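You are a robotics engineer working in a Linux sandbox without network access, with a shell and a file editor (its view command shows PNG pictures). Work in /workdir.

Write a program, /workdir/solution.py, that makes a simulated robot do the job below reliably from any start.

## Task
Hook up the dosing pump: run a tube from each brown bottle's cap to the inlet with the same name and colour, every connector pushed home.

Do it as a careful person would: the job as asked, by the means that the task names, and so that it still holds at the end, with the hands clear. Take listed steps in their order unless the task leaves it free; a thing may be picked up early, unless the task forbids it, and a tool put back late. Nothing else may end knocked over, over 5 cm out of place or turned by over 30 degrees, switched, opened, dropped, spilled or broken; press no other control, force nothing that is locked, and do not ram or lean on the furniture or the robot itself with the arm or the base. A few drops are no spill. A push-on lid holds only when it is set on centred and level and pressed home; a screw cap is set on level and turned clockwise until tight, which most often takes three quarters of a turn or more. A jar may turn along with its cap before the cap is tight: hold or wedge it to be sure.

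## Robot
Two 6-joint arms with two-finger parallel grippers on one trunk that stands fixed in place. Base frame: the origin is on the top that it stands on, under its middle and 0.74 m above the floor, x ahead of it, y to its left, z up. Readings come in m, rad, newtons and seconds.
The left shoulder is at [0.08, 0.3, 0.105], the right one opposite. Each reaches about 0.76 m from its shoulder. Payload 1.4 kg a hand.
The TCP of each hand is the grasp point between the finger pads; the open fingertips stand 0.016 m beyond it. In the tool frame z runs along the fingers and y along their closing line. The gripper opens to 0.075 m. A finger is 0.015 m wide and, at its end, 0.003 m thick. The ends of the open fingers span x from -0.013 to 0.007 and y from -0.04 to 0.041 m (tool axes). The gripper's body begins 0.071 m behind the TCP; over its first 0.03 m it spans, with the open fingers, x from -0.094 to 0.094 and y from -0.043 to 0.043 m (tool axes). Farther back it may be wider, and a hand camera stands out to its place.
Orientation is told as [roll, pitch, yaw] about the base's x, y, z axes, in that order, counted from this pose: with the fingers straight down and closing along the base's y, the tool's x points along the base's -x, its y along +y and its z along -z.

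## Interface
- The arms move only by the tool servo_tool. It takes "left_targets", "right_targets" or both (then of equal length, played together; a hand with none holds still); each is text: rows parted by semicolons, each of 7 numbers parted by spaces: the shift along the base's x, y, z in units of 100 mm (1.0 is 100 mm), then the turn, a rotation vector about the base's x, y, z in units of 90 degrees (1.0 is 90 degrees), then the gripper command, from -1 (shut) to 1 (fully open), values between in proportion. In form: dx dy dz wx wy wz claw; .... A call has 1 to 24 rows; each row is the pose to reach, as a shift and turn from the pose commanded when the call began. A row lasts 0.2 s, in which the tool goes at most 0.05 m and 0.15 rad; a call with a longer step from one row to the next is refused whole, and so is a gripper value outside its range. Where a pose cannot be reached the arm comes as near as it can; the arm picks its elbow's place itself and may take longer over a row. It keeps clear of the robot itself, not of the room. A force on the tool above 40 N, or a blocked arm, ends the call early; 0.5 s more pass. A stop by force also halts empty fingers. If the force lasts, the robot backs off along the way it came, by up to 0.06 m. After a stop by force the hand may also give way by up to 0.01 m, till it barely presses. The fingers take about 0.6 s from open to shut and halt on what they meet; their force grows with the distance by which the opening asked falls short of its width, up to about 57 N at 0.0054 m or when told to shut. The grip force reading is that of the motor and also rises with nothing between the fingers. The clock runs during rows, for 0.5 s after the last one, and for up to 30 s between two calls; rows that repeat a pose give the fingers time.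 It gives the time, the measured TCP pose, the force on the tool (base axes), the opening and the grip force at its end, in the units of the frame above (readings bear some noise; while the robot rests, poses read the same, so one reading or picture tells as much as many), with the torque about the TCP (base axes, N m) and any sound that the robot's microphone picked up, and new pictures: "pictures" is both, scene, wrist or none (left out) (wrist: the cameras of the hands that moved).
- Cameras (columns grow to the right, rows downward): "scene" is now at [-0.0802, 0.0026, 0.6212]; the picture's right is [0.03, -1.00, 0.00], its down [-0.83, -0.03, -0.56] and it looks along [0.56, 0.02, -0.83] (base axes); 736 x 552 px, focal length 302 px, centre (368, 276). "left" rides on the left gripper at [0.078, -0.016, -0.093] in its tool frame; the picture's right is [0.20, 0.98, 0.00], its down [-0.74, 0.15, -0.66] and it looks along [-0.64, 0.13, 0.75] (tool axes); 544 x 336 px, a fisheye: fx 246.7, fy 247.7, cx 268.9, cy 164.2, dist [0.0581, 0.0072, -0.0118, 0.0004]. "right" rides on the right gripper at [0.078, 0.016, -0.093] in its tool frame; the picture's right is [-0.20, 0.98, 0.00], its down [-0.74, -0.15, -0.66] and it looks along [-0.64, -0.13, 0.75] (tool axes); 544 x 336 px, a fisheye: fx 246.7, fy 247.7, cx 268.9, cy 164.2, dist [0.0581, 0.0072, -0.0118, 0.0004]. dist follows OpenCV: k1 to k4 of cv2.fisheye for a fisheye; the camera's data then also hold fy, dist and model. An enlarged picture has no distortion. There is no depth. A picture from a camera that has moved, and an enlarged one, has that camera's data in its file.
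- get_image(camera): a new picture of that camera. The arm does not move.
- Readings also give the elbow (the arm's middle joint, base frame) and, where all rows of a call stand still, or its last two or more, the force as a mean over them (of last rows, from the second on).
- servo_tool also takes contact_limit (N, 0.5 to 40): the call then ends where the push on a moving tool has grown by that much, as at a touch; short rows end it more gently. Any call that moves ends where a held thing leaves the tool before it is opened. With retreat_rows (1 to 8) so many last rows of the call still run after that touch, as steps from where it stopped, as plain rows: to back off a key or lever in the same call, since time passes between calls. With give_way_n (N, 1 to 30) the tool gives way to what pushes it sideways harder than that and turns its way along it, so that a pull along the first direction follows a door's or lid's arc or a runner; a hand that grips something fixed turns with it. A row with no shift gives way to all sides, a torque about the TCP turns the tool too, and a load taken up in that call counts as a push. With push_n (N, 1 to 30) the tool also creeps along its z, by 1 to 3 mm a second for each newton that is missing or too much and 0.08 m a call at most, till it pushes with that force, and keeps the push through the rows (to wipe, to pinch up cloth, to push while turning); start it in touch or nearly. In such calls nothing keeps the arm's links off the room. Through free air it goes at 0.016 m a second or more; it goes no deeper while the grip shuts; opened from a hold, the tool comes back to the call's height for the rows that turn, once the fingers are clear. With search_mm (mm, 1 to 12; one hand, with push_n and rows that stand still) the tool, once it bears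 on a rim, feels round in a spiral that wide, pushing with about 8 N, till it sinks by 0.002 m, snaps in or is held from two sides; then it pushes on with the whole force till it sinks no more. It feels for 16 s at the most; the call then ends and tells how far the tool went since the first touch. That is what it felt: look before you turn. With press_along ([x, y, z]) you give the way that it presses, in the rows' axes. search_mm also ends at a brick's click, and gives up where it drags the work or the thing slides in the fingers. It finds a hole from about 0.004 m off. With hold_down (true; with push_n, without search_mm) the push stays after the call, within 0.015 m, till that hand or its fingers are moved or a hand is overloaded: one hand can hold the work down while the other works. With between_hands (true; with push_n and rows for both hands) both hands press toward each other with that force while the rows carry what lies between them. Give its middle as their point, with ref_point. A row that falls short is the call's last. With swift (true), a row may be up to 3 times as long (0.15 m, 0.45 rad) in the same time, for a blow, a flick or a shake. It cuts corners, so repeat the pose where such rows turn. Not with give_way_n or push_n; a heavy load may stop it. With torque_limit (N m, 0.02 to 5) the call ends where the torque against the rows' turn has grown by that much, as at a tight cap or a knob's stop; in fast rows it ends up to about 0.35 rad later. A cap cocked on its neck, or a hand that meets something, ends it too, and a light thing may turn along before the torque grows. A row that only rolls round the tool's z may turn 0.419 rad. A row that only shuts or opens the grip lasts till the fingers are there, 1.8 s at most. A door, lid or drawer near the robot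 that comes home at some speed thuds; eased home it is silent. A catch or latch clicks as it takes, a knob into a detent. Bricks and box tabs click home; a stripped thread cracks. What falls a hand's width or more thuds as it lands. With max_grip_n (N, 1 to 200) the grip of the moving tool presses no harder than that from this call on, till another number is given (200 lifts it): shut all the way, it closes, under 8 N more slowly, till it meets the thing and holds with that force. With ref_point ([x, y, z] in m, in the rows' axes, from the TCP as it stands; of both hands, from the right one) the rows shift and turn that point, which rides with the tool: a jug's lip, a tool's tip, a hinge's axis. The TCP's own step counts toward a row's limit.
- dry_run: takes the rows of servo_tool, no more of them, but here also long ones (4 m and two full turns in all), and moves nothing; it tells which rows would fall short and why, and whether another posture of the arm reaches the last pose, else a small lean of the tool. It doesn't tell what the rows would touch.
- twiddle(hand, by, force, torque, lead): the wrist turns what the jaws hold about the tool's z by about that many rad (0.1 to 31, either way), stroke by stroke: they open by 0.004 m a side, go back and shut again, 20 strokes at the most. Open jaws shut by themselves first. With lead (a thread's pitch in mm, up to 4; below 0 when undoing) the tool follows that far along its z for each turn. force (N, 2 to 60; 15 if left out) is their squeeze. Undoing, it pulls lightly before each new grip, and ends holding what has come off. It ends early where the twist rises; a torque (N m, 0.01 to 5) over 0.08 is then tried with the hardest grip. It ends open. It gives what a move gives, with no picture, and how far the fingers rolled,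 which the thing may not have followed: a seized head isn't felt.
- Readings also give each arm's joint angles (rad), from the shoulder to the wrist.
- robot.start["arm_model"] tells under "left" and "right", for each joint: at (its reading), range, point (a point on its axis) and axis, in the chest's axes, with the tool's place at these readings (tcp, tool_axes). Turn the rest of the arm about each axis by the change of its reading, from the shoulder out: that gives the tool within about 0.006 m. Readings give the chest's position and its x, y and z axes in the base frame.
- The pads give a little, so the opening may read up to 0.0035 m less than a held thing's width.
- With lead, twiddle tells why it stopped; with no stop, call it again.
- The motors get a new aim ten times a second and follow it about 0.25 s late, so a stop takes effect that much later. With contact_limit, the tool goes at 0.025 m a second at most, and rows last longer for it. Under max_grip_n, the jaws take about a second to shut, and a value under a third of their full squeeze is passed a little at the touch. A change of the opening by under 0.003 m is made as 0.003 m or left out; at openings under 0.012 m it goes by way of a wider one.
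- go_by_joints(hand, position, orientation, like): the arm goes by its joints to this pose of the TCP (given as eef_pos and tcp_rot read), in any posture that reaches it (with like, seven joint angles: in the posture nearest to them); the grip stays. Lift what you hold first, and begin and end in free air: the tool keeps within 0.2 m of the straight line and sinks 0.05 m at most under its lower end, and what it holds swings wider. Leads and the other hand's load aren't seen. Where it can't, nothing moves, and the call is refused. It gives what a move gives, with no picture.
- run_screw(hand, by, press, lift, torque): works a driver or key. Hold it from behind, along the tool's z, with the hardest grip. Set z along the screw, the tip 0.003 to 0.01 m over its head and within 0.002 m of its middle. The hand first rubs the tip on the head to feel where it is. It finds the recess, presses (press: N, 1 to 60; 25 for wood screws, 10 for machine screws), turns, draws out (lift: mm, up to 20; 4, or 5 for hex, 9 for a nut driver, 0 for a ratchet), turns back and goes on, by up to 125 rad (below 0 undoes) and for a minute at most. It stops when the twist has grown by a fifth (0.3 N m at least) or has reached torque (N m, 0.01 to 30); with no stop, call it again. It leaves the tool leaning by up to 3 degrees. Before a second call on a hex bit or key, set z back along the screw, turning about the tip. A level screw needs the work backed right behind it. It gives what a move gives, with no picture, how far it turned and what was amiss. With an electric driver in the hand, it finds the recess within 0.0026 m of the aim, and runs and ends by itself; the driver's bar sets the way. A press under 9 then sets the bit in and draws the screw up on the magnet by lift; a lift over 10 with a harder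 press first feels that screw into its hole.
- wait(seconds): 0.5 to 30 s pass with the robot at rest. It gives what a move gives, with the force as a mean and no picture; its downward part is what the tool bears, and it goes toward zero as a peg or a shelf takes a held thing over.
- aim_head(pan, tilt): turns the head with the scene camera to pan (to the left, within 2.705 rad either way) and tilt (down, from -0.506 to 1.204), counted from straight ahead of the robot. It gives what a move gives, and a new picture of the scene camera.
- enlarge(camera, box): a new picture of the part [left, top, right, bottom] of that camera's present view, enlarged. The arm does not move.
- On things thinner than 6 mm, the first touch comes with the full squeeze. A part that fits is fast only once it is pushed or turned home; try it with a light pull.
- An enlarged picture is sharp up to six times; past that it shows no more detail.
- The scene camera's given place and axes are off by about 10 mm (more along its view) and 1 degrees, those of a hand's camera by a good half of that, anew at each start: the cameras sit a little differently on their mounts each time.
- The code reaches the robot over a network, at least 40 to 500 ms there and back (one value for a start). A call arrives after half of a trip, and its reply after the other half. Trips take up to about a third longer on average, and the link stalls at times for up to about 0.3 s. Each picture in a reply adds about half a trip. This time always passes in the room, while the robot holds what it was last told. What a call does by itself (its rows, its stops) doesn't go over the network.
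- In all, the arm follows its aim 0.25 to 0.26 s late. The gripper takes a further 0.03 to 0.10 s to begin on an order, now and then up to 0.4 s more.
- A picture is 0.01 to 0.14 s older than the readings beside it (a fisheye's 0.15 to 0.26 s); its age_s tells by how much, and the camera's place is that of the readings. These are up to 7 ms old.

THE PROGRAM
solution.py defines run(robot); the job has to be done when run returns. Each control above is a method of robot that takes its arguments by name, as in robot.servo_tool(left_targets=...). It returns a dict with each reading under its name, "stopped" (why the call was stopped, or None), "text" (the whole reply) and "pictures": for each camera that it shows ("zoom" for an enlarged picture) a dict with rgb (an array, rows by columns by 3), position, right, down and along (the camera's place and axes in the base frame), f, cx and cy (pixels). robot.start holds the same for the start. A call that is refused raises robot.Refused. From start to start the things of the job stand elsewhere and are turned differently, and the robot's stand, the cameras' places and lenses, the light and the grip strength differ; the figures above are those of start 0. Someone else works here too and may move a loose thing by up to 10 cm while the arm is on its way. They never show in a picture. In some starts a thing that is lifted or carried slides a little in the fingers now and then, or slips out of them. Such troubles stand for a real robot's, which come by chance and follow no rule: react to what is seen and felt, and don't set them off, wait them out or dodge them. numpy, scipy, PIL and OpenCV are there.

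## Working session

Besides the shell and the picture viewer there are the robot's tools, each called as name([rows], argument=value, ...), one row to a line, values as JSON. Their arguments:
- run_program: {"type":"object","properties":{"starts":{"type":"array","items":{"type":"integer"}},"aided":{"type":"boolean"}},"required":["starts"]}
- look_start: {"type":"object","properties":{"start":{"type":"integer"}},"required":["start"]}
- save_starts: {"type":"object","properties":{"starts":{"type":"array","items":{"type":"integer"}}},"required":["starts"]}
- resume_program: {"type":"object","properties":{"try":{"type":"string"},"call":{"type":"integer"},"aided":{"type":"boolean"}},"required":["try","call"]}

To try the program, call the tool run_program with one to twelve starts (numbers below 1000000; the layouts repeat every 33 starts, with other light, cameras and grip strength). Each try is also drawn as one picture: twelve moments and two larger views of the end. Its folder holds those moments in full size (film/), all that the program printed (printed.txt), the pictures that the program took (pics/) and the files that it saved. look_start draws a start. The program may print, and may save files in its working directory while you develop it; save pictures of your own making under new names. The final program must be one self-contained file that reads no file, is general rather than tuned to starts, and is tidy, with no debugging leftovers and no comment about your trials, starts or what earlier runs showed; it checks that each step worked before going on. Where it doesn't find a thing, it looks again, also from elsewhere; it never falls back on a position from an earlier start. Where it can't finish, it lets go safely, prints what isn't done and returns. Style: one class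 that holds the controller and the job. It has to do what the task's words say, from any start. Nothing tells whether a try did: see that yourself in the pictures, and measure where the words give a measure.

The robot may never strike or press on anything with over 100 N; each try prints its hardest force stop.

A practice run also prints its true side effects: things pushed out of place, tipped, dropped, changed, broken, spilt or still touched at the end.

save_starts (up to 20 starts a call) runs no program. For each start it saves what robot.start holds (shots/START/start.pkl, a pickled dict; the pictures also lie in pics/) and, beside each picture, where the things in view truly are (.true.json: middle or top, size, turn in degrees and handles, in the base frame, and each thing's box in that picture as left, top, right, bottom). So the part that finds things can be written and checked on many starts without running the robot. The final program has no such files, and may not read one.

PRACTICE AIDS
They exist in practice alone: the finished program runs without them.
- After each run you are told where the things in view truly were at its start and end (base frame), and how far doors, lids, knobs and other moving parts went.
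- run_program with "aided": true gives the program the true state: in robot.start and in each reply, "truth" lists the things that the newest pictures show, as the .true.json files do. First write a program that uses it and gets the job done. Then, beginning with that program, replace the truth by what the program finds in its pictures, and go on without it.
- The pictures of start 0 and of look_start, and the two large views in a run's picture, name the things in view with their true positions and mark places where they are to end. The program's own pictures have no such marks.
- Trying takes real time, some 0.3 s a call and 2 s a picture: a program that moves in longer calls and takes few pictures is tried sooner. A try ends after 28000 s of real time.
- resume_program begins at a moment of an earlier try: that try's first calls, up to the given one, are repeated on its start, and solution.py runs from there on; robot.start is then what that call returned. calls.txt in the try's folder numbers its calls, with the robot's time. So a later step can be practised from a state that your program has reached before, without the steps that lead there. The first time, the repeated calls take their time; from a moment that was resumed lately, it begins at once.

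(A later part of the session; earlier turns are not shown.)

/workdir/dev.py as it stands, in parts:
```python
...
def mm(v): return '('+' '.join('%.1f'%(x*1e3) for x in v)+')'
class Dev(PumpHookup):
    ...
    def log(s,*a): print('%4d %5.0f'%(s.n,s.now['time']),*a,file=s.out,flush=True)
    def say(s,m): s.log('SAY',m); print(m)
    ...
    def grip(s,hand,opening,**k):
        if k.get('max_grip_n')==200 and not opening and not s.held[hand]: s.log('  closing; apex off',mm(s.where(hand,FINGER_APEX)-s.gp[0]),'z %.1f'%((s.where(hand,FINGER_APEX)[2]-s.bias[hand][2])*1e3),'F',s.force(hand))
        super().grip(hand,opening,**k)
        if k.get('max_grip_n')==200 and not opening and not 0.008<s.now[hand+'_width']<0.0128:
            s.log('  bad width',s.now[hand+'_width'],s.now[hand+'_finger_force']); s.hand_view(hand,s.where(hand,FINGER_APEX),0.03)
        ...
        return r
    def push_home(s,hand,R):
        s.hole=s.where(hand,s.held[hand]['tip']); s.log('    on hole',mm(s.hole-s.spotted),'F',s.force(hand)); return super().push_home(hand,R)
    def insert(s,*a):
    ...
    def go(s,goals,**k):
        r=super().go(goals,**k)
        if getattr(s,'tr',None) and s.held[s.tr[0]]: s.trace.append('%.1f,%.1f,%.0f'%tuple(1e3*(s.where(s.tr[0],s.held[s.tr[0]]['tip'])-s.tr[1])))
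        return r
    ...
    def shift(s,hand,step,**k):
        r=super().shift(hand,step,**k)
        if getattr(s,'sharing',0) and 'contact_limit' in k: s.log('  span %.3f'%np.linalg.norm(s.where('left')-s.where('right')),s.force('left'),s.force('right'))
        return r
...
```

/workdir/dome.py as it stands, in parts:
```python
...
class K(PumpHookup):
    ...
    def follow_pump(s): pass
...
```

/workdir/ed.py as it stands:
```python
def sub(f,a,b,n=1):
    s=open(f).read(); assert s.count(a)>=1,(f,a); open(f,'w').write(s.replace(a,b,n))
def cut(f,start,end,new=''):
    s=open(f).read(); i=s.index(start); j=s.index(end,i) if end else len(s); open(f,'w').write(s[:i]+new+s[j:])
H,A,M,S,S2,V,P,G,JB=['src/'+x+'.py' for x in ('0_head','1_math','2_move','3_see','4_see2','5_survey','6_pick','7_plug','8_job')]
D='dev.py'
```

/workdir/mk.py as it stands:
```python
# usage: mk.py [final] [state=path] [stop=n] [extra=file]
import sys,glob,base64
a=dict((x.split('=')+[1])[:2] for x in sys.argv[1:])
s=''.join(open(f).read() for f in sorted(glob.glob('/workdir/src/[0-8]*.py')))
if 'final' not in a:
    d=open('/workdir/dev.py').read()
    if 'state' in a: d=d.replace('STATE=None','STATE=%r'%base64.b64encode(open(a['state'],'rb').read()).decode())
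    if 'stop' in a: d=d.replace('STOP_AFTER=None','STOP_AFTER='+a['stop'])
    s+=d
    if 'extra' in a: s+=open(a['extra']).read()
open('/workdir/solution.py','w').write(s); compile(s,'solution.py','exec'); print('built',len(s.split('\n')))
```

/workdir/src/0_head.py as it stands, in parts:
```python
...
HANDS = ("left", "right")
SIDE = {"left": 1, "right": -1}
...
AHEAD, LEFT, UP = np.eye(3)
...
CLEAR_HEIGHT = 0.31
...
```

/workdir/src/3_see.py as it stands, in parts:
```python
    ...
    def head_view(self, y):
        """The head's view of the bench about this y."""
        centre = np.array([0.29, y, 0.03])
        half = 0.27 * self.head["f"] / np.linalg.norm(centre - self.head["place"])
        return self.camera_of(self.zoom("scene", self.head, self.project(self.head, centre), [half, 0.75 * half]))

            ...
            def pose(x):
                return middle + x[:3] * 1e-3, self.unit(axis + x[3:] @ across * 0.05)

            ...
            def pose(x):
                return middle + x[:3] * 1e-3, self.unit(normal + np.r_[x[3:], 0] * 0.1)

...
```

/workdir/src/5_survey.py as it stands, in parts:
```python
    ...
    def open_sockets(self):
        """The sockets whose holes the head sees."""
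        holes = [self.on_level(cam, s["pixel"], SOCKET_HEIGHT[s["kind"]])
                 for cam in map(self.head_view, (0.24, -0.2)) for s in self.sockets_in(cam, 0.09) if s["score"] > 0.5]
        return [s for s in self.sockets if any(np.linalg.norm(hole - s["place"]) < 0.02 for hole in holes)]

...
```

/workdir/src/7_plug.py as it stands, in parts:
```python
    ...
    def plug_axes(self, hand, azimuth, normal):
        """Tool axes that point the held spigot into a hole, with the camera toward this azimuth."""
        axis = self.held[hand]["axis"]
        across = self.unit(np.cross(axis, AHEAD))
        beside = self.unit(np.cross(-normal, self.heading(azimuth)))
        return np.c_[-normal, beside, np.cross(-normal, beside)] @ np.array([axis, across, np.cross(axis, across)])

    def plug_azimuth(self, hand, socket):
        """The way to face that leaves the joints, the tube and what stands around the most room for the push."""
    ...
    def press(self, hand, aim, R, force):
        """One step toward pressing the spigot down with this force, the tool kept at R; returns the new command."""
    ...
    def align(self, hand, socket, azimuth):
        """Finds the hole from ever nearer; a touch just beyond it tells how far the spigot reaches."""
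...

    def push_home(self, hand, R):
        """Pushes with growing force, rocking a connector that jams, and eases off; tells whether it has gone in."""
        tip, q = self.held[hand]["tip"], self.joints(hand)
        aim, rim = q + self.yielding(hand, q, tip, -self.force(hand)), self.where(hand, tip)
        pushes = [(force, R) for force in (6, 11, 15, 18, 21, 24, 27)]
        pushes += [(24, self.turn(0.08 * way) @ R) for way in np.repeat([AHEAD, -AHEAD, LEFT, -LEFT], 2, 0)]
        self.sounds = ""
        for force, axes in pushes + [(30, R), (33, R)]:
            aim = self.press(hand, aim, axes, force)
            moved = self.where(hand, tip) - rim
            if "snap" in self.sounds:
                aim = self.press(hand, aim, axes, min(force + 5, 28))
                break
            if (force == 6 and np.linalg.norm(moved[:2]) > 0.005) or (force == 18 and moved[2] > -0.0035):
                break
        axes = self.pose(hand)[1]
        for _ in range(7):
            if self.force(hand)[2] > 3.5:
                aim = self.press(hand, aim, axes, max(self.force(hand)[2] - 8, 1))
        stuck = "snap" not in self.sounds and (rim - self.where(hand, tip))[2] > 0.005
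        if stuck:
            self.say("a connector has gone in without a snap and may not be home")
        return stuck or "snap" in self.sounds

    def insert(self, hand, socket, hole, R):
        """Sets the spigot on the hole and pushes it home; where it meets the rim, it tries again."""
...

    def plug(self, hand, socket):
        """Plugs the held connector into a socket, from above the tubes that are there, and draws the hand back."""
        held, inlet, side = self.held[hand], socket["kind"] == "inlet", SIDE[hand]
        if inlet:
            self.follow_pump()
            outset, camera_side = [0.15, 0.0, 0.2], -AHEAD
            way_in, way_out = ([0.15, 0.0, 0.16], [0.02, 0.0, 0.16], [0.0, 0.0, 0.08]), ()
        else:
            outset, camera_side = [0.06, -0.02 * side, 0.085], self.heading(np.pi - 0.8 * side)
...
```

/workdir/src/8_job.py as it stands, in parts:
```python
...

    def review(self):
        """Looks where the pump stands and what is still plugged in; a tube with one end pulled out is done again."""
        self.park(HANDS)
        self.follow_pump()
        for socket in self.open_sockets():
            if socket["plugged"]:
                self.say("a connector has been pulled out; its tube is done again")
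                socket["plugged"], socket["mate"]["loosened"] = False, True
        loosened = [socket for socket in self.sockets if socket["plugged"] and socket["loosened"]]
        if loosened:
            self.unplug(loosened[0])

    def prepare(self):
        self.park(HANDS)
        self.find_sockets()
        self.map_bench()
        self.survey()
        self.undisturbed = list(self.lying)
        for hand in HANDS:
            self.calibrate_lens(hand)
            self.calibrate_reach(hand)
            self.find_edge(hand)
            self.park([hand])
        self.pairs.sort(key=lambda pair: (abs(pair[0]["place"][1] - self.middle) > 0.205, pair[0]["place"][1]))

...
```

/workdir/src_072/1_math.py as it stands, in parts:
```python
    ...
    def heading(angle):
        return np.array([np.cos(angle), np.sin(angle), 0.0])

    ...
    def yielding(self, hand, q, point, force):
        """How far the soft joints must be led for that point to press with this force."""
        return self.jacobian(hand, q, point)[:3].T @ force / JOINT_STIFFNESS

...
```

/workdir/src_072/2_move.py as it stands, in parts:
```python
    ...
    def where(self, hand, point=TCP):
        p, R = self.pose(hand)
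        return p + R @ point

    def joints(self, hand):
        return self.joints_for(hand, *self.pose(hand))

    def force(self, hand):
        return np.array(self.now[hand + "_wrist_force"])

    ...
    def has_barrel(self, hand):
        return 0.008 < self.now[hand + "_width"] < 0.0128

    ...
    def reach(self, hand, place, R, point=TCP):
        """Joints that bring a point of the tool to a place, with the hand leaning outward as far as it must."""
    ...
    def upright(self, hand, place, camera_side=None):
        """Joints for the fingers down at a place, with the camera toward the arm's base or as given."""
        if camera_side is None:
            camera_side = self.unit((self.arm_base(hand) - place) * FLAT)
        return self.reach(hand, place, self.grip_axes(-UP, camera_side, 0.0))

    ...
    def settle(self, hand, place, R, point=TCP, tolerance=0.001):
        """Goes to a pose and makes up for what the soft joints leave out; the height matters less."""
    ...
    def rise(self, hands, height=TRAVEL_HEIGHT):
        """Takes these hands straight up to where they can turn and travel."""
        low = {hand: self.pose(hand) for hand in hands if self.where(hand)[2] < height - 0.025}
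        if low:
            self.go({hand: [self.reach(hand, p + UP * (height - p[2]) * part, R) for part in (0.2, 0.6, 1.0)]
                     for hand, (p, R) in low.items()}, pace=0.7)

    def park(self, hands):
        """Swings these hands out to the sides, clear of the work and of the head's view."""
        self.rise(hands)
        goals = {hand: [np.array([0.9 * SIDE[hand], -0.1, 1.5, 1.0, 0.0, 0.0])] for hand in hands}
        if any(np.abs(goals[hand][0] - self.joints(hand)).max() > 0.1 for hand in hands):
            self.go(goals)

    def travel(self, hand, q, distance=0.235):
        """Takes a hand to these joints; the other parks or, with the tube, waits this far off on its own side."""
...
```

View /workdir/runs/074_start123/film.png

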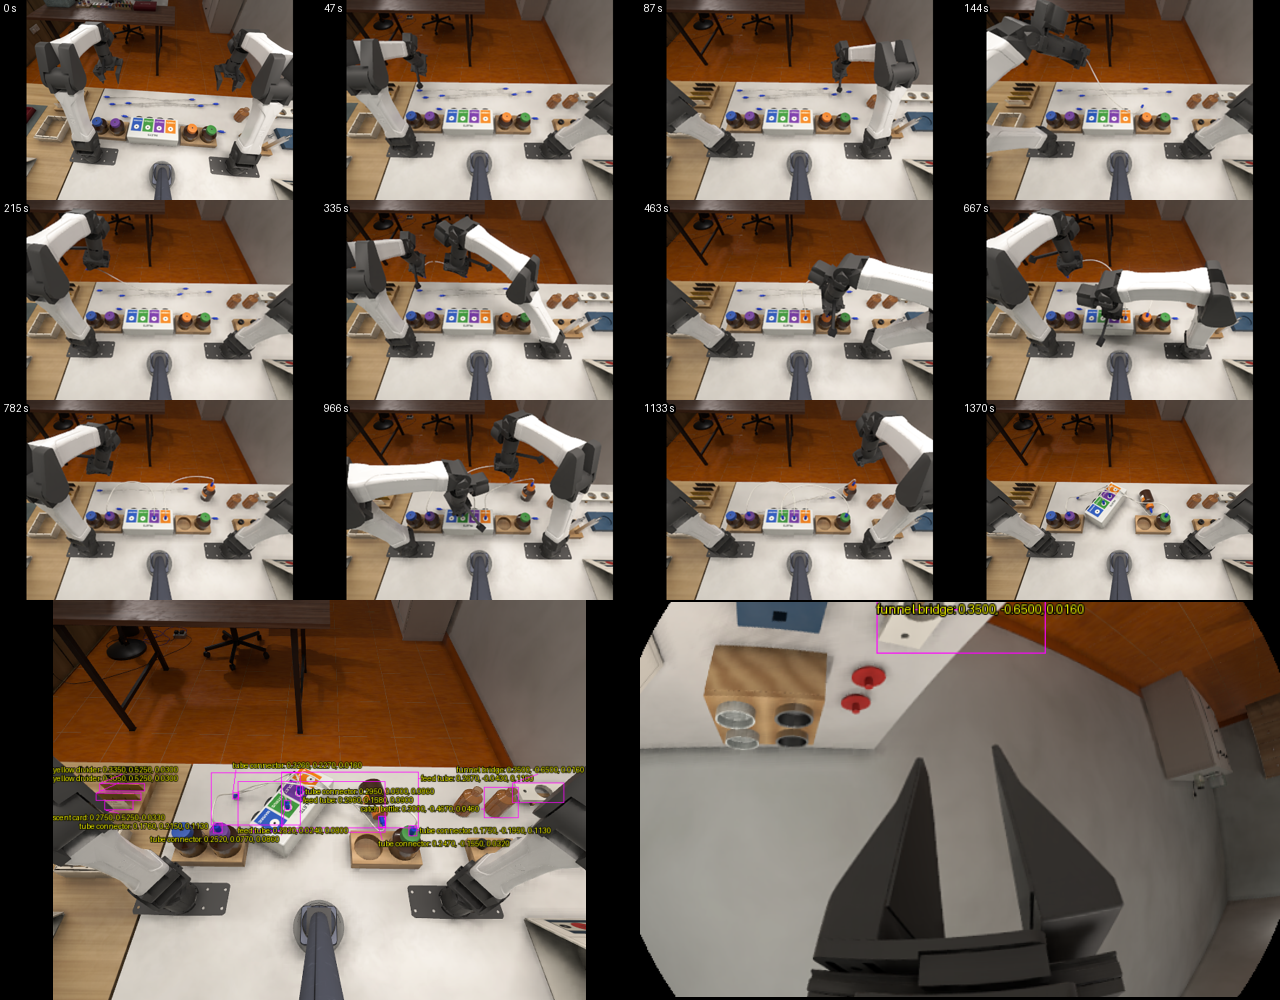

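```bash
cd /workdir; python3 - <<'E'
from ed import *
cut(JB,'    def review(self):','    def prepare','''    def review(self):
        """Looks where the pump stands and what is still in; a pull that frees one end of a tube loosens the other."""
        self.park(HANDS)
        self.follow_pump()
        for socket in self.open_sockets():
            if socket["plugged"]:
                self.say("a connector has been pulled out")
                socket["plugged"], socket["mate"]["loosened"] = False, True
        for socket in self.sockets:
            if socket["plugged"] and socket["loosened"]:
                self.reseat(socket)
                self.park(HANDS)

''')
cut(G,'    def plug(self, hand, socket):',None,'''    def withdraw(self, hand, way):
        """Draws an empty hand back from a plugged connector and out of its tube's loop."""
        self.shift(hand, 0.025 * UP, pace=0.4)
        self.go({hand: way}, pace=0.7)
        self.rise([hand], CLEAR_HEIGHT)

    def plug(self, hand, socket):
        """Plugs the held connector into a socket, from above the tubes that are there, and draws the hand back."""
        held, inlet, side = self.held[hand], socket["kind"] == "inlet", SIDE[hand]
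        if inlet:
            self.follow_pump()
            outset, camera_side = [0.15, 0.0, 0.2], -AHEAD
            way_in, way_out = ([0.15, 0.0, 0.16], [0.02, 0.0, 0.16], [0.0, 0.0, 0.08]), ()
        else:
            outset, camera_side = [0.06, -0.02 * side, 0.085], self.heading(np.pi - 0.8 * side)
            way_in, way_out = ([0.015, 0.0, 0.055],), ([0.02, 0.0, 0.07], [0.08, -0.03 * side, 0.08])
        place = socket["place"] + self.bias[hand]
        self.rise([hand], place[2] + outset[2])
        outset = self.upright(hand, place + outset, camera_side)
        self.travel(hand, outset)
        azimuth = self.plug_azimuth(hand, socket)
        if azimuth is None:
            held["proper"] = False
            return
        socket["tried"].append(azimuth)
        R = self.plug_axes(hand, azimuth, UP)
        way_in = [self.reach(hand, place + step, R, held["tip"]) for step in way_in]
        way_out = [self.reach(hand, place + step, R, held["tip"]) for step in way_out]
        self.go({hand: way_in}, pace=0.7)
        try:
            aligned = self.align(hand, socket, azimuth)
            if aligned and self.insert(hand, socket, *aligned):
                p, R = self.pose(hand)
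                socket.update(plugged=True, loosened=False, visit=(hand, held, [outset, *way_in], way_out,
                                                                   p - socket["place"], R))
                self.held[hand] = None
                self.grip(hand, 0.03)
            elif len(socket["tried"]) % 3 == 0:
                held["proper"] = False
        finally:
            if self.held[hand]:
                self.shift(hand, 0.025 * UP, pace=0.4)
                self.go({hand: way_in[::-1]}, pace=0.7)
            else:
                self.withdraw(hand, way_out)

    def reseat(self, socket):
        """Takes hold of a loosened connector as it was plugged in, and pushes it home again."""
        hand, held, way_in, way_out, offset, R = socket["visit"]
        socket["loosened"], self.opening[hand] = False, 0.03
        self.rise([hand], CLEAR_HEIGHT)
        self.travel(hand, way_in[0])
        self.go({hand: way_in[1:]}, pace=0.7)
        try:
            for height in (0.02, 0.002):
                self.settle(hand, socket["place"] + offset + height * UP, R)
            self.grip(hand, 0.0)
            if not self.has_barrel(hand):
                raise InterruptedError("a loosened connector could not be gripped and may not be home")
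            self.held[hand] = held
            self.push_home(hand, R, 0.007)
        finally:
            self.held[hand] = None
            self.grip(hand, 0.03)
            self.withdraw(hand, way_out)

''')
sub(G,'''    def push_home(self, hand, R):
        """Pushes with growing force, rocking a connector that jams, and eases off; tells whether it has gone in."""
        tip, q = self.held[hand]["tip"], self.joints(hand)
        aim, rim = q + self.yielding(hand, q, tip, -self.force(hand)), self.where(hand, tip)
''','''    def push_home(self, hand, R, depth=0.0):
        """Pushes with growing force, rocking a connector that jams, and eases off; tells whether it has gone in."""
        tip, q = self.held[hand]["tip"], self.joints(hand)
        aim, rim = q + self.yielding(hand, q, tip, -self.force(hand)), self.where(hand, tip) + depth * UP
''')
sub(D,"""    def push_home(s,hand,R):
        s.hole=s.where(hand,s.held[hand]['tip']); s.log('    on hole',mm(s.hole-s.spotted),'F',s.force(hand)); return super().push_home(hand,R)""","""    def push_home(s,hand,R,*a):
        s.hole=s.where(hand,s.held[hand]['tip']); s.log('    on hole',mm(s.hole-s.spotted),'F',s.force(hand)); return super().push_home(hand,R,*a)""")
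E
awk 'length>120' src/*.py
cat > x_reseat.py <<'E'

_push=Dev.push_home
def push_home(s,hand,R,*a):
    if a or getattr(s,'weak',0)>=4: return _push(s,hand,R,*a)
    s.hole=s.where(hand,s.held[hand]['tip'])
    tip, q = s.held[hand]["tip"], s.joints(hand)
    aim, rim = q + s.yielding(hand, q, tip, -s.force(hand)), s.where(hand, tip)
    s.sounds=''
    for f in (6,8,10,11,12,13,14,15,16,17):
        aim=s.press(hand,aim,R,f)
        if (rim-s.where(hand,tip))[2]>0.0062 or 'snap' in s.sounds: break
    d=(rim-s.where(hand,tip))[2]
    axes = s.pose(hand)[1]
    for _ in range(7):
        if s.force(hand)[2] > 3.5:
            aim = s.press(hand, aim, axes, max(s.force(hand)[2] - 8, 1))
    s.log('SAY weak push',round(d*1e3,1),s.sounds)
    if d>0.004: s.weak=getattr(s,'weak',0)+1
    return d>0.004
Dev.push_home=push_home
_review=Dev.review
def review(s):
    done=[(c,i) for c,i in s.pairs if c['plugged'] and i['plugged']]
    if 1<=len(done)<=2 and getattr(s,'tested',0)<len(done):
        s.tested=len(done)
        for x in done[-1]: x['loosened']=True
        s.park(HANDS); s.head_view(0); s.log('SAY test reseat',[mm(t['centre']) for t in s.truth if t['name']=='tube connector' and t['centre'][2]>0.05])
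        _review(s); s.log('SAY after',[mm(t['centre']) for t in s.truth if t['name']=='tube connector' and t['centre'][2]>0.05])
        return
    _review(s)
Dev.review=review
E
python3 mk.py extra=x_reseat.py
```

```text
built 1643
```

run_program(starts=[122,123,124], aided=true)

```text
start 122: the program ran to its end; ended at 1417 s after 951 calls; force stops 0; side effects: none; picture: runs/075_start122/film.png
truly, at the start (base frame, m): feed tube middle [0.263, -0.021, 0.003]; tube connector middle [0.296, -0.266, 0.006], turned 6.0 degrees; feed tube middle [0.369, -0.038, 0.003]; tube connector middle [0.418, -0.28, 0.006], turned 11.0 degrees; tube connector middle [0.307, 0.2, 0.006], turned -161.0 degrees; feed tube middle [0.327, 0.065, 0.003]; tube connector middle [0.311, -0.181, 0.006], turned -4.0 degrees; tube connector middle [0.342, 0.312, 0.006], turned 177.0 degrees; feed tube middle [0.258, 0.086, 0.004]; tube connector middle [0.256, -0.161, 0.006], turned 0.0 degrees; tube connector middle [0.262, 0.333, 0.006], turned -178.0 degrees; catch bottle middle [0.3, -0.383, 0.046], turned 90.0 degrees; catch bottle middle [0.3, -0.467, 0.046], turned 90.0 degrees; marine feed bottle middle [0.175, 0.295, 0.055], turned 90.0 degrees; violet feed bottle middle [0.175, 0.215, 0.055], turned 90.0 degrees; black divider middle [0.395, 0.525, 0.03], turned 90.0 degrees
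truly, at the end (base frame, m): feed tube middle [0.244, 0.115, 0.129]; tube connector middle [0.143, 0.021, 0.086], turned -78.0 degrees; tube connector middle [0.176, 0.215, 0.113], turned -89.0 degrees; feed tube middle [0.244, 0.215, 0.144]; tube connector middle [0.139, 0.121, 0.086], turned -59.0 degrees; tube connector middle [0.175, 0.295, 0.113], turned -68.0 degrees; feed tube middle [0.233, -0.055, 0.152]; tube connector middle [0.176, -0.195, 0.113], turned -38.0 degrees; tube connector middle [0.141, 0.071, 0.086], turned -49.0 degrees; feed tube middle [0.246, -0.063, 0.128]; tube connector middle [0.176, -0.115, 0.113], turned -69.0 degrees; tube connector middle [0.144, -0.029, 0.087], turned -57.0 degrees; scent card middle [0.275, 0.525, 0.033], turned 90.0 degrees; yellow divider middle [0.305, 0.525, 0.03], turned 90.0 degrees; yellow divider middle [0.335, 0.525, 0.03], turned 90.0 degrees; catch bottle middle [0.3, -0.467, 0.046], turned 90.0 degrees
a connector has gone in without a snap and may not be home
a connector has gone in without a snap and may not be home
a connector has gone in without a snap and may not be home
all tubes are hooked up

start 123: the program ran to its end; ended at 1520 s after 1005 calls; force stops 0; side effects: none; picture: runs/075_start123/film.png
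truly, at the start (base frame, m): feed tube middle [0.391, 0.098, 0.003]; tube connector middle [0.403, -0.149, 0.006], turned 3.0 degrees; tube connector middle [0.38, 0.345, 0.006], turned -177.0 degrees; feed tube middle [0.366, -0.034, 0.003]; tube connector middle [0.382, -0.281, 0.006], turned 4.0 degrees; tube connector middle [0.347, 0.213, 0.006], turned -176.0 degrees; feed tube middle [0.347, 0.053, 0.003]; tube connector middle [0.362, -0.194, 0.006], turned 5.0 degrees; tube connector middle [0.333, 0.299, 0.006], turned -177.0 degrees; feed tube middle [0.239, -0.034, 0.003]; tube connector middle [0.215, -0.279, 0.006], turned -7.0 degrees; tube connector middle [0.262, 0.212, 0.006], turned 174.0 degrees; catch bottle middle [0.3, -0.383, 0.046], turned 90.0 degrees; catch bottle middle [0.3, -0.467, 0.046], turned 90.0 degrees; marine feed bottle middle [0.175, 0.295, 0.055], turned 90.0 degrees; violet feed bottle middle [0.175, 0.215, 0.055], turned 90.0 degrees
truly, at the end (base frame, m): feed tube middle [0.249, -0.042, 0.135]; tube connector middle [0.176, -0.195, 0.113], turned -46.0 degrees; tube connector middle [0.175, 0.075, 0.086], turned -36.0 degrees; feed tube middle [0.26, 0.119, 0.136]; tube connector middle [0.175, 0.025, 0.086], turned -83.0 degrees; tube connector middle [0.175, 0.215, 0.113], turned -84.0 degrees; feed tube middle [0.257, -0.086, 0.112]; tube connector middle [0.175, -0.115, 0.113], turned -75.0 degrees; tube connector middle [0.175, -0.025, 0.087], turned -54.0 degrees; feed tube middle [0.257, 0.213, 0.163]; tube connector middle [0.175, 0.125, 0.086], turned -57.0 degrees; tube connector middle [0.176, 0.295, 0.113], turned -54.0 degrees; catch bottle middle [0.3, -0.467, 0.046], turned 90.0 degrees; scent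 card middle [0.275, 0.525, 0.033], turned 90.0 degrees; yellow divider middle [0.305, 0.525, 0.03], turned 90.0 degrees; yellow divider middle [0.335, 0.525, 0.03], turned 90.0 degrees
a connector has gone in without a snap and may not be home
a connector has gone in without a snap and may not be home
a connector has gone in without a snap and may not be home
all tubes are hooked up

start 124: the program ran to its end; ended at 1385 s after 985 calls; force stops 0; side effects: none; picture: runs/075_start124/film.png
truly, at the start (base frame, m): feed tube middle [0.403, 0.054, 0.003]; tube connector middle [0.396, -0.193, 0.006], turned -2.0 degrees; tube connector middle [0.411, 0.301, 0.006], turned 178.0 degrees; feed tube middle [0.287, -0.006, 0.003]; tube connector middle [0.339, -0.247, 0.006], turned 14.0 degrees; tube connector middle [0.243, 0.237, 0.006], turned -169.0 degrees; feed tube middle [0.291, -0.025, 0.004]; tube connector middle [0.269, -0.271, 0.006], turned -4.0 degrees; tube connector middle [0.306, 0.222, 0.006], turned 179.0 degrees; feed tube middle [0.272, 0.069, 0.004]; tube connector middle [0.263, -0.178, 0.006], turned -1.0 degrees; tube connector middle [0.291, 0.315, 0.006], turned 177.0 degrees; catch bottle middle [0.3, -0.383, 0.046], turned 90.0 degrees; catch bottle middle [0.3, -0.467, 0.046], turned 90.0 degrees; marine feed bottle middle [0.175, 0.295, 0.055], turned 90.0 degrees; violet feed bottle middle [0.175, 0.215, 0.055], turned 90.0 degrees
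truly, at the end (base frame, m): feed tube middle [0.257, 0.216, 0.148]; tube connector middle [0.165, 0.123, 0.086], turned -60.0 degrees; tube connector middle [0.176, 0.295, 0.113], turned -57.0 degrees; feed tube middle [0.238, -0.041, 0.165]; tube connector middle [0.176, -0.195, 0.113], turned -39.0 degrees; tube connector middle [0.167, 0.073, 0.086], turned -47.0 degrees; feed tube middle [0.26, -0.07, 0.131]; tube connector middle [0.175, -0.115, 0.113], turned -70.0 degrees; tube connector middle [0.171, -0.027, 0.087], turned -56.0 degrees; feed tube middle [0.253, 0.103, 0.128]; tube connector middle [0.169, 0.023, 0.086], turned -78.0 degrees; tube connector middle [0.175, 0.215, 0.113], turned -76.0 degrees; scent card middle [0.275, 0.525, 0.033], turned 90.0 degrees; yellow divider middle [0.305, 0.525, 0.03], turned 90.0 degrees; yellow divider middle [0.335, 0.525, 0.03], turned 90.0 degrees; black divider middle [0.365, 0.525, 0.03], turned 90.0 degrees
a connector has gone in without a snap and may not be home
a connector has gone in without a snap and may not be home
a connector has gone in without a snap and may not be home
all tubes are hooked up
```

```bash
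cd /workdir; for s in 122 123 124; do echo == $s; grep -n "SAY\|STOP\|TXT heard" runs/075_start$s/log.txt | cut -c1-220 | head -40; done; awk '/test reseat/{f=1} f{print; n++} n>34{exit}' runs/075_start122/log.txt | cut -c1-140
```

```text
== 122
63: 205   316    TXT heard: snap
67: 207   319 SAY weak push 9.5 heard: snap
90: 250   372    TXT heard: snap
94: 252   375 SAY weak push 9.3 heard: snap
96: 258   385 SAY test reseat ['(176.0 -115.0 113.0)', '(145.0 -29.0 86.0)']
121: 291   433 SAY a connector has gone in without a snap and may not be home
145: 326   492 SAY a connector has gone in without a snap and may not be home
146: 330   502 SAY after ['(176.0 -115.0 113.0)', '(144.0 -28.0 87.0)']
196: 475   728    TXT heard: snap
200: 477   731 SAY weak push 10.4 heard: snap
225: 516   779 SAY weak push 6.3 
227: 522   789 SAY test reseat ['(143.0 20.0 86.0)', '(176.0 215.0 118.0)', '(176.0 -115.0 113.0)', '(144.0 -29.0 87.0)']
234: 539   812    TXT heard: snap
262: 581   879 SAY a connector has gone in without a snap and may not be home
263: 585   890 SAY after ['(142.0 20.0 86.0)', '(176.0 -115.0 113.0)', '(144.0 -29.0 87.0)']
307: 717  1086    TXT heard: snap
332: 753  1132    TXT heard: snap
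383: 904  1354    TXT heard: snap
407: 939  1400    TXT heard: snap
416: 951  1416 SAY all tubes are hooked up
== 123
69: 246   392 SAY weak push 6.4 
90: 280   437    TXT heard: snap
94: 282   440 SAY weak push 9.2 heard: snap
96: 288   450 SAY test reseat ['(176.0 -115.0 113.0)', '(176.0 -23.0 91.0)']
121: 319   498 SAY a connector has gone in without a snap and may not be home
126: 341   535    TXT heard: snap
132: 349   551 SAY after ['(175.0 -115.0 113.0)', '(175.0 -24.0 87.0)']
178: 475   739    TXT heard: snap
182: 477   742 SAY weak push 9.1 heard: snap
206: 516   791    TXT heard: snap
210: 518   794 SAY weak push 8.6 heard: snap
212: 524   804 SAY test reseat ['(175.0 25.0 86.0)', '(176.0 215.0 113.0)', '(175.0 -115.0 113.0)', '(175.0 -24.0 87.0)']
237: 556   850 SAY a connector has gone in without a snap and may not be home
260: 593   913 SAY a connector has gone in without a snap and may not be home
261: 597   922 SAY after ['(175.0 25.0 86.0)', '(175.0 215.0 113.0)', '(175.0 -115.0 113.0)', '(175.0 -25.0 87.0)']
306: 736  1140    TXT heard: snap
329: 770  1184    TXT heard: snap
389: 946  1445    TXT heard: snap
413: 994  1504    TXT heard: snap
421:1005  1519 SAY all tubes are hooked up
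== 124
62: 193   279    TXT heard: snap
66: 195   282 SAY weak push 10.0 heard: snap
87: 235   329    TXT heard: snap
90: 236   331 SAY weak push 8.0 heard: snap
92: 242   340 SAY test reseat ['(176.0 -115.0 113.0)', '(171.0 -27.0 86.0)']
117: 275   387 SAY a connector has gone in without a snap and may not be home
140: 308   443 SAY a connector has gone in without a snap and may not be home
141: 312   453 SAY after ['(175.0 -115.0 113.0)', '(171.0 -26.0 87.0)']
194: 500   707 SAY weak push 6.3 
217: 537   750    TXT heard: snap
221: 539   753 SAY weak push 8.8 heard: snap
223: 545   762 SAY test reseat ['(175.0 -115.0 113.0)', '(171.0 -27.0 87.0)', '(169.0 21.0 91.0)', '(176.0 215.0 113.0)']
249: 577   808 SAY a connector has gone in without a snap and may not be home
254: 594   839    TXT heard: snap
260: 602   854 SAY after ['(175.0 -115.0 113.0)', '(171.0 -27.0 87.0)', '(169.0 22.0 86.0)', '(175.0 215.0 113.0)']
308: 750  1068    TXT heard: snap
333: 786  1111    TXT heard: snap
384: 931  1321    TXT heard: snap
410: 973  1370    TXT heard: snap
419: 985  1384 SAY all tubes are hooked up
 258   385 SAY test reseat ['(176.0 -115.0 113.0)', '(145.0 -29.0 86.0)']
 259   385   pump (-0.2 -0.0) (0.8 0.0) []
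 261   385 open [] 6
 270   403     on hole (0.8 -0.2 -8.4) F [-0.8  1.4  1.5]
 271   404     press 6 tip (-1.1 0.7 -0.4) F [ 1.1 -0.5  7. ] rot [0.2 0.4 0.3]
 272   405     press 11 tip (0.3 0.3 -1.0) F [ 0.4 -0.1 11.5] rot [ 0.3 -0.1 -0.2]
 273   407     press 15 tip (0.7 0.2 -1.2) F [-0.3 -0.7 13.4] rot [ 0.3 -0.2 -0.1]
 274   408     press 18 tip (0.9 -0.3 -1.1) F [-1.1 -1.2 16.8] rot [ 0.  -0.2  0. ]
 275   410     press 21 tip (1.3 -1.8 -2.6) F [-0.6  0.7 20.2] rot [-0.6  0.2  0.2]
 276   411     press 24 tip (-0.1 -2.9 -4.8) F [ 0.   1.  23.7] rot [-0.8  0.3  0.1]
 277   412     press 27 tip (-0.5 -2.0 -5.0) F [-0.6  0.1 28.4] rot [-0.1  0.1 -0. ]
 278   414     press 24 tip (-1.1 -0.6 -4.8) F [ 0.2 -1.4 23. ] rot [-1.2  0.3 -0.3]
 279   415     press 24 tip (-0.4 -1.9 -5.3) F [ 0.7  0.  24.5] rot [-0.8 -0.3 -0. ]
 280   417     press 24 tip (0.2 -1.2 -3.6) F [ 0.1  0.1 22.7] rot [ 3.6 -0.4  0.6]
 281   418     press 24 tip (-0.3 -2.0 -3.5) F [-0.6 -0.1 24.4] rot [ 0.8 -0.   0.5]
 282   420     press 24 tip (-0.7 -2.5 -4.2) F [ 0.5  0.7 24.7] rot [-1.7 -1.5 -0.1]
 283   421     press 24 tip (-0.9 -1.6 -3.9) F [ 1.2 -0.4 24. ] rot [-0.4 -0.5 -0.6]
 284   423     press 24 tip (0.6 -0.8 -4.1) F [-2.5  0.5 22.4] rot [0.4 3.3 0.5]
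 285   424     press 24 tip (-1.1 -1.8 -5.5) F [ 1.6  0.  23.4] rot [0.  1.4 0.4]
 286   426     press 30 tip (0.4 -2.3 -5.8) F [-3.  -1.2 30. ] rot [ 0.2 -2.3 -0.2]
 287   428     press 33 tip (-2.2 -4.3 -5.4) F [ 1.1  0.8 30.5] rot [-1.2 -0.3 -0.3]
 288   429     press 22 tip (-2.1 -3.1 -5.3) F [ 1.   0.7 25. ] rot [ 0.5  0.4 -0.1]
 289   431     press 17 tip (-1.3 0.1 -3.2) F [-0.3 -1.2 18.4] rot [ 1.3 -0.   0.1]
 290   432     press 10 tip (-1.9 -1.9 -1.1) F [ 0.6  1.1 11.1] rot [0.6 0.3 0.2]
 291   433     press 3 tip (-1.8 -0.2 -0.8) F [ 1.7 -0.6  2.5] rot [0.6 0.3 0. ]
 291   433 SAY a connector has gone in without a snap and may not be home
 305   461     on hole (-26.5 98.1 -31.1) F [-0.6 -0.7  2.5]
 306   462     press 6 tip (-1.8 -0.5 -0.6) F [-0.1  0.2  4.5] rot [ 0.3  0.2 -0.2]
 307   464     press 11 tip (-2.8 -0.2 -0.9) F [-0.2 -0.4 13.5] rot [ 0.4  0.4 -0.3]
 308   465     press 15 tip (-3.3 -0.5 -1.4) F [ 0.4  1.1 14.6] rot [-0.2  0.3 -0.3]
 309   466     press 18 tip (-3.2 0.1 -1.4) F [ 0.4 -2.  18.5] rot [ 0.1  0.2 -0.1]
 310   468     press 21 tip (-4.1 -1.3 -1.9) F [ 0.8  0.8 21. ] rot [-0.8  0.   0.5]
 311   469     press 24 tip (-3.2 -0.7 -2.4) F [-2.   2.3 22.8] rot [-0.1 -0.1  0.5]
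 312   471     press 27 tip (-4.1 4.3 -6.1) F [ 0.9 -0.6 23.8] rot [ 2.1  0.1 -0.1]
 313   472     press 24 tip (-3.5 4.2 -6.1) F [ 0.6 -1.  23.5] rot [-1.1  0.3  0.1]
```

```bash
cd /workdir; rm -rf src_075; cp -r src src_075; python3 mk.py
```

```text
built 1612
```

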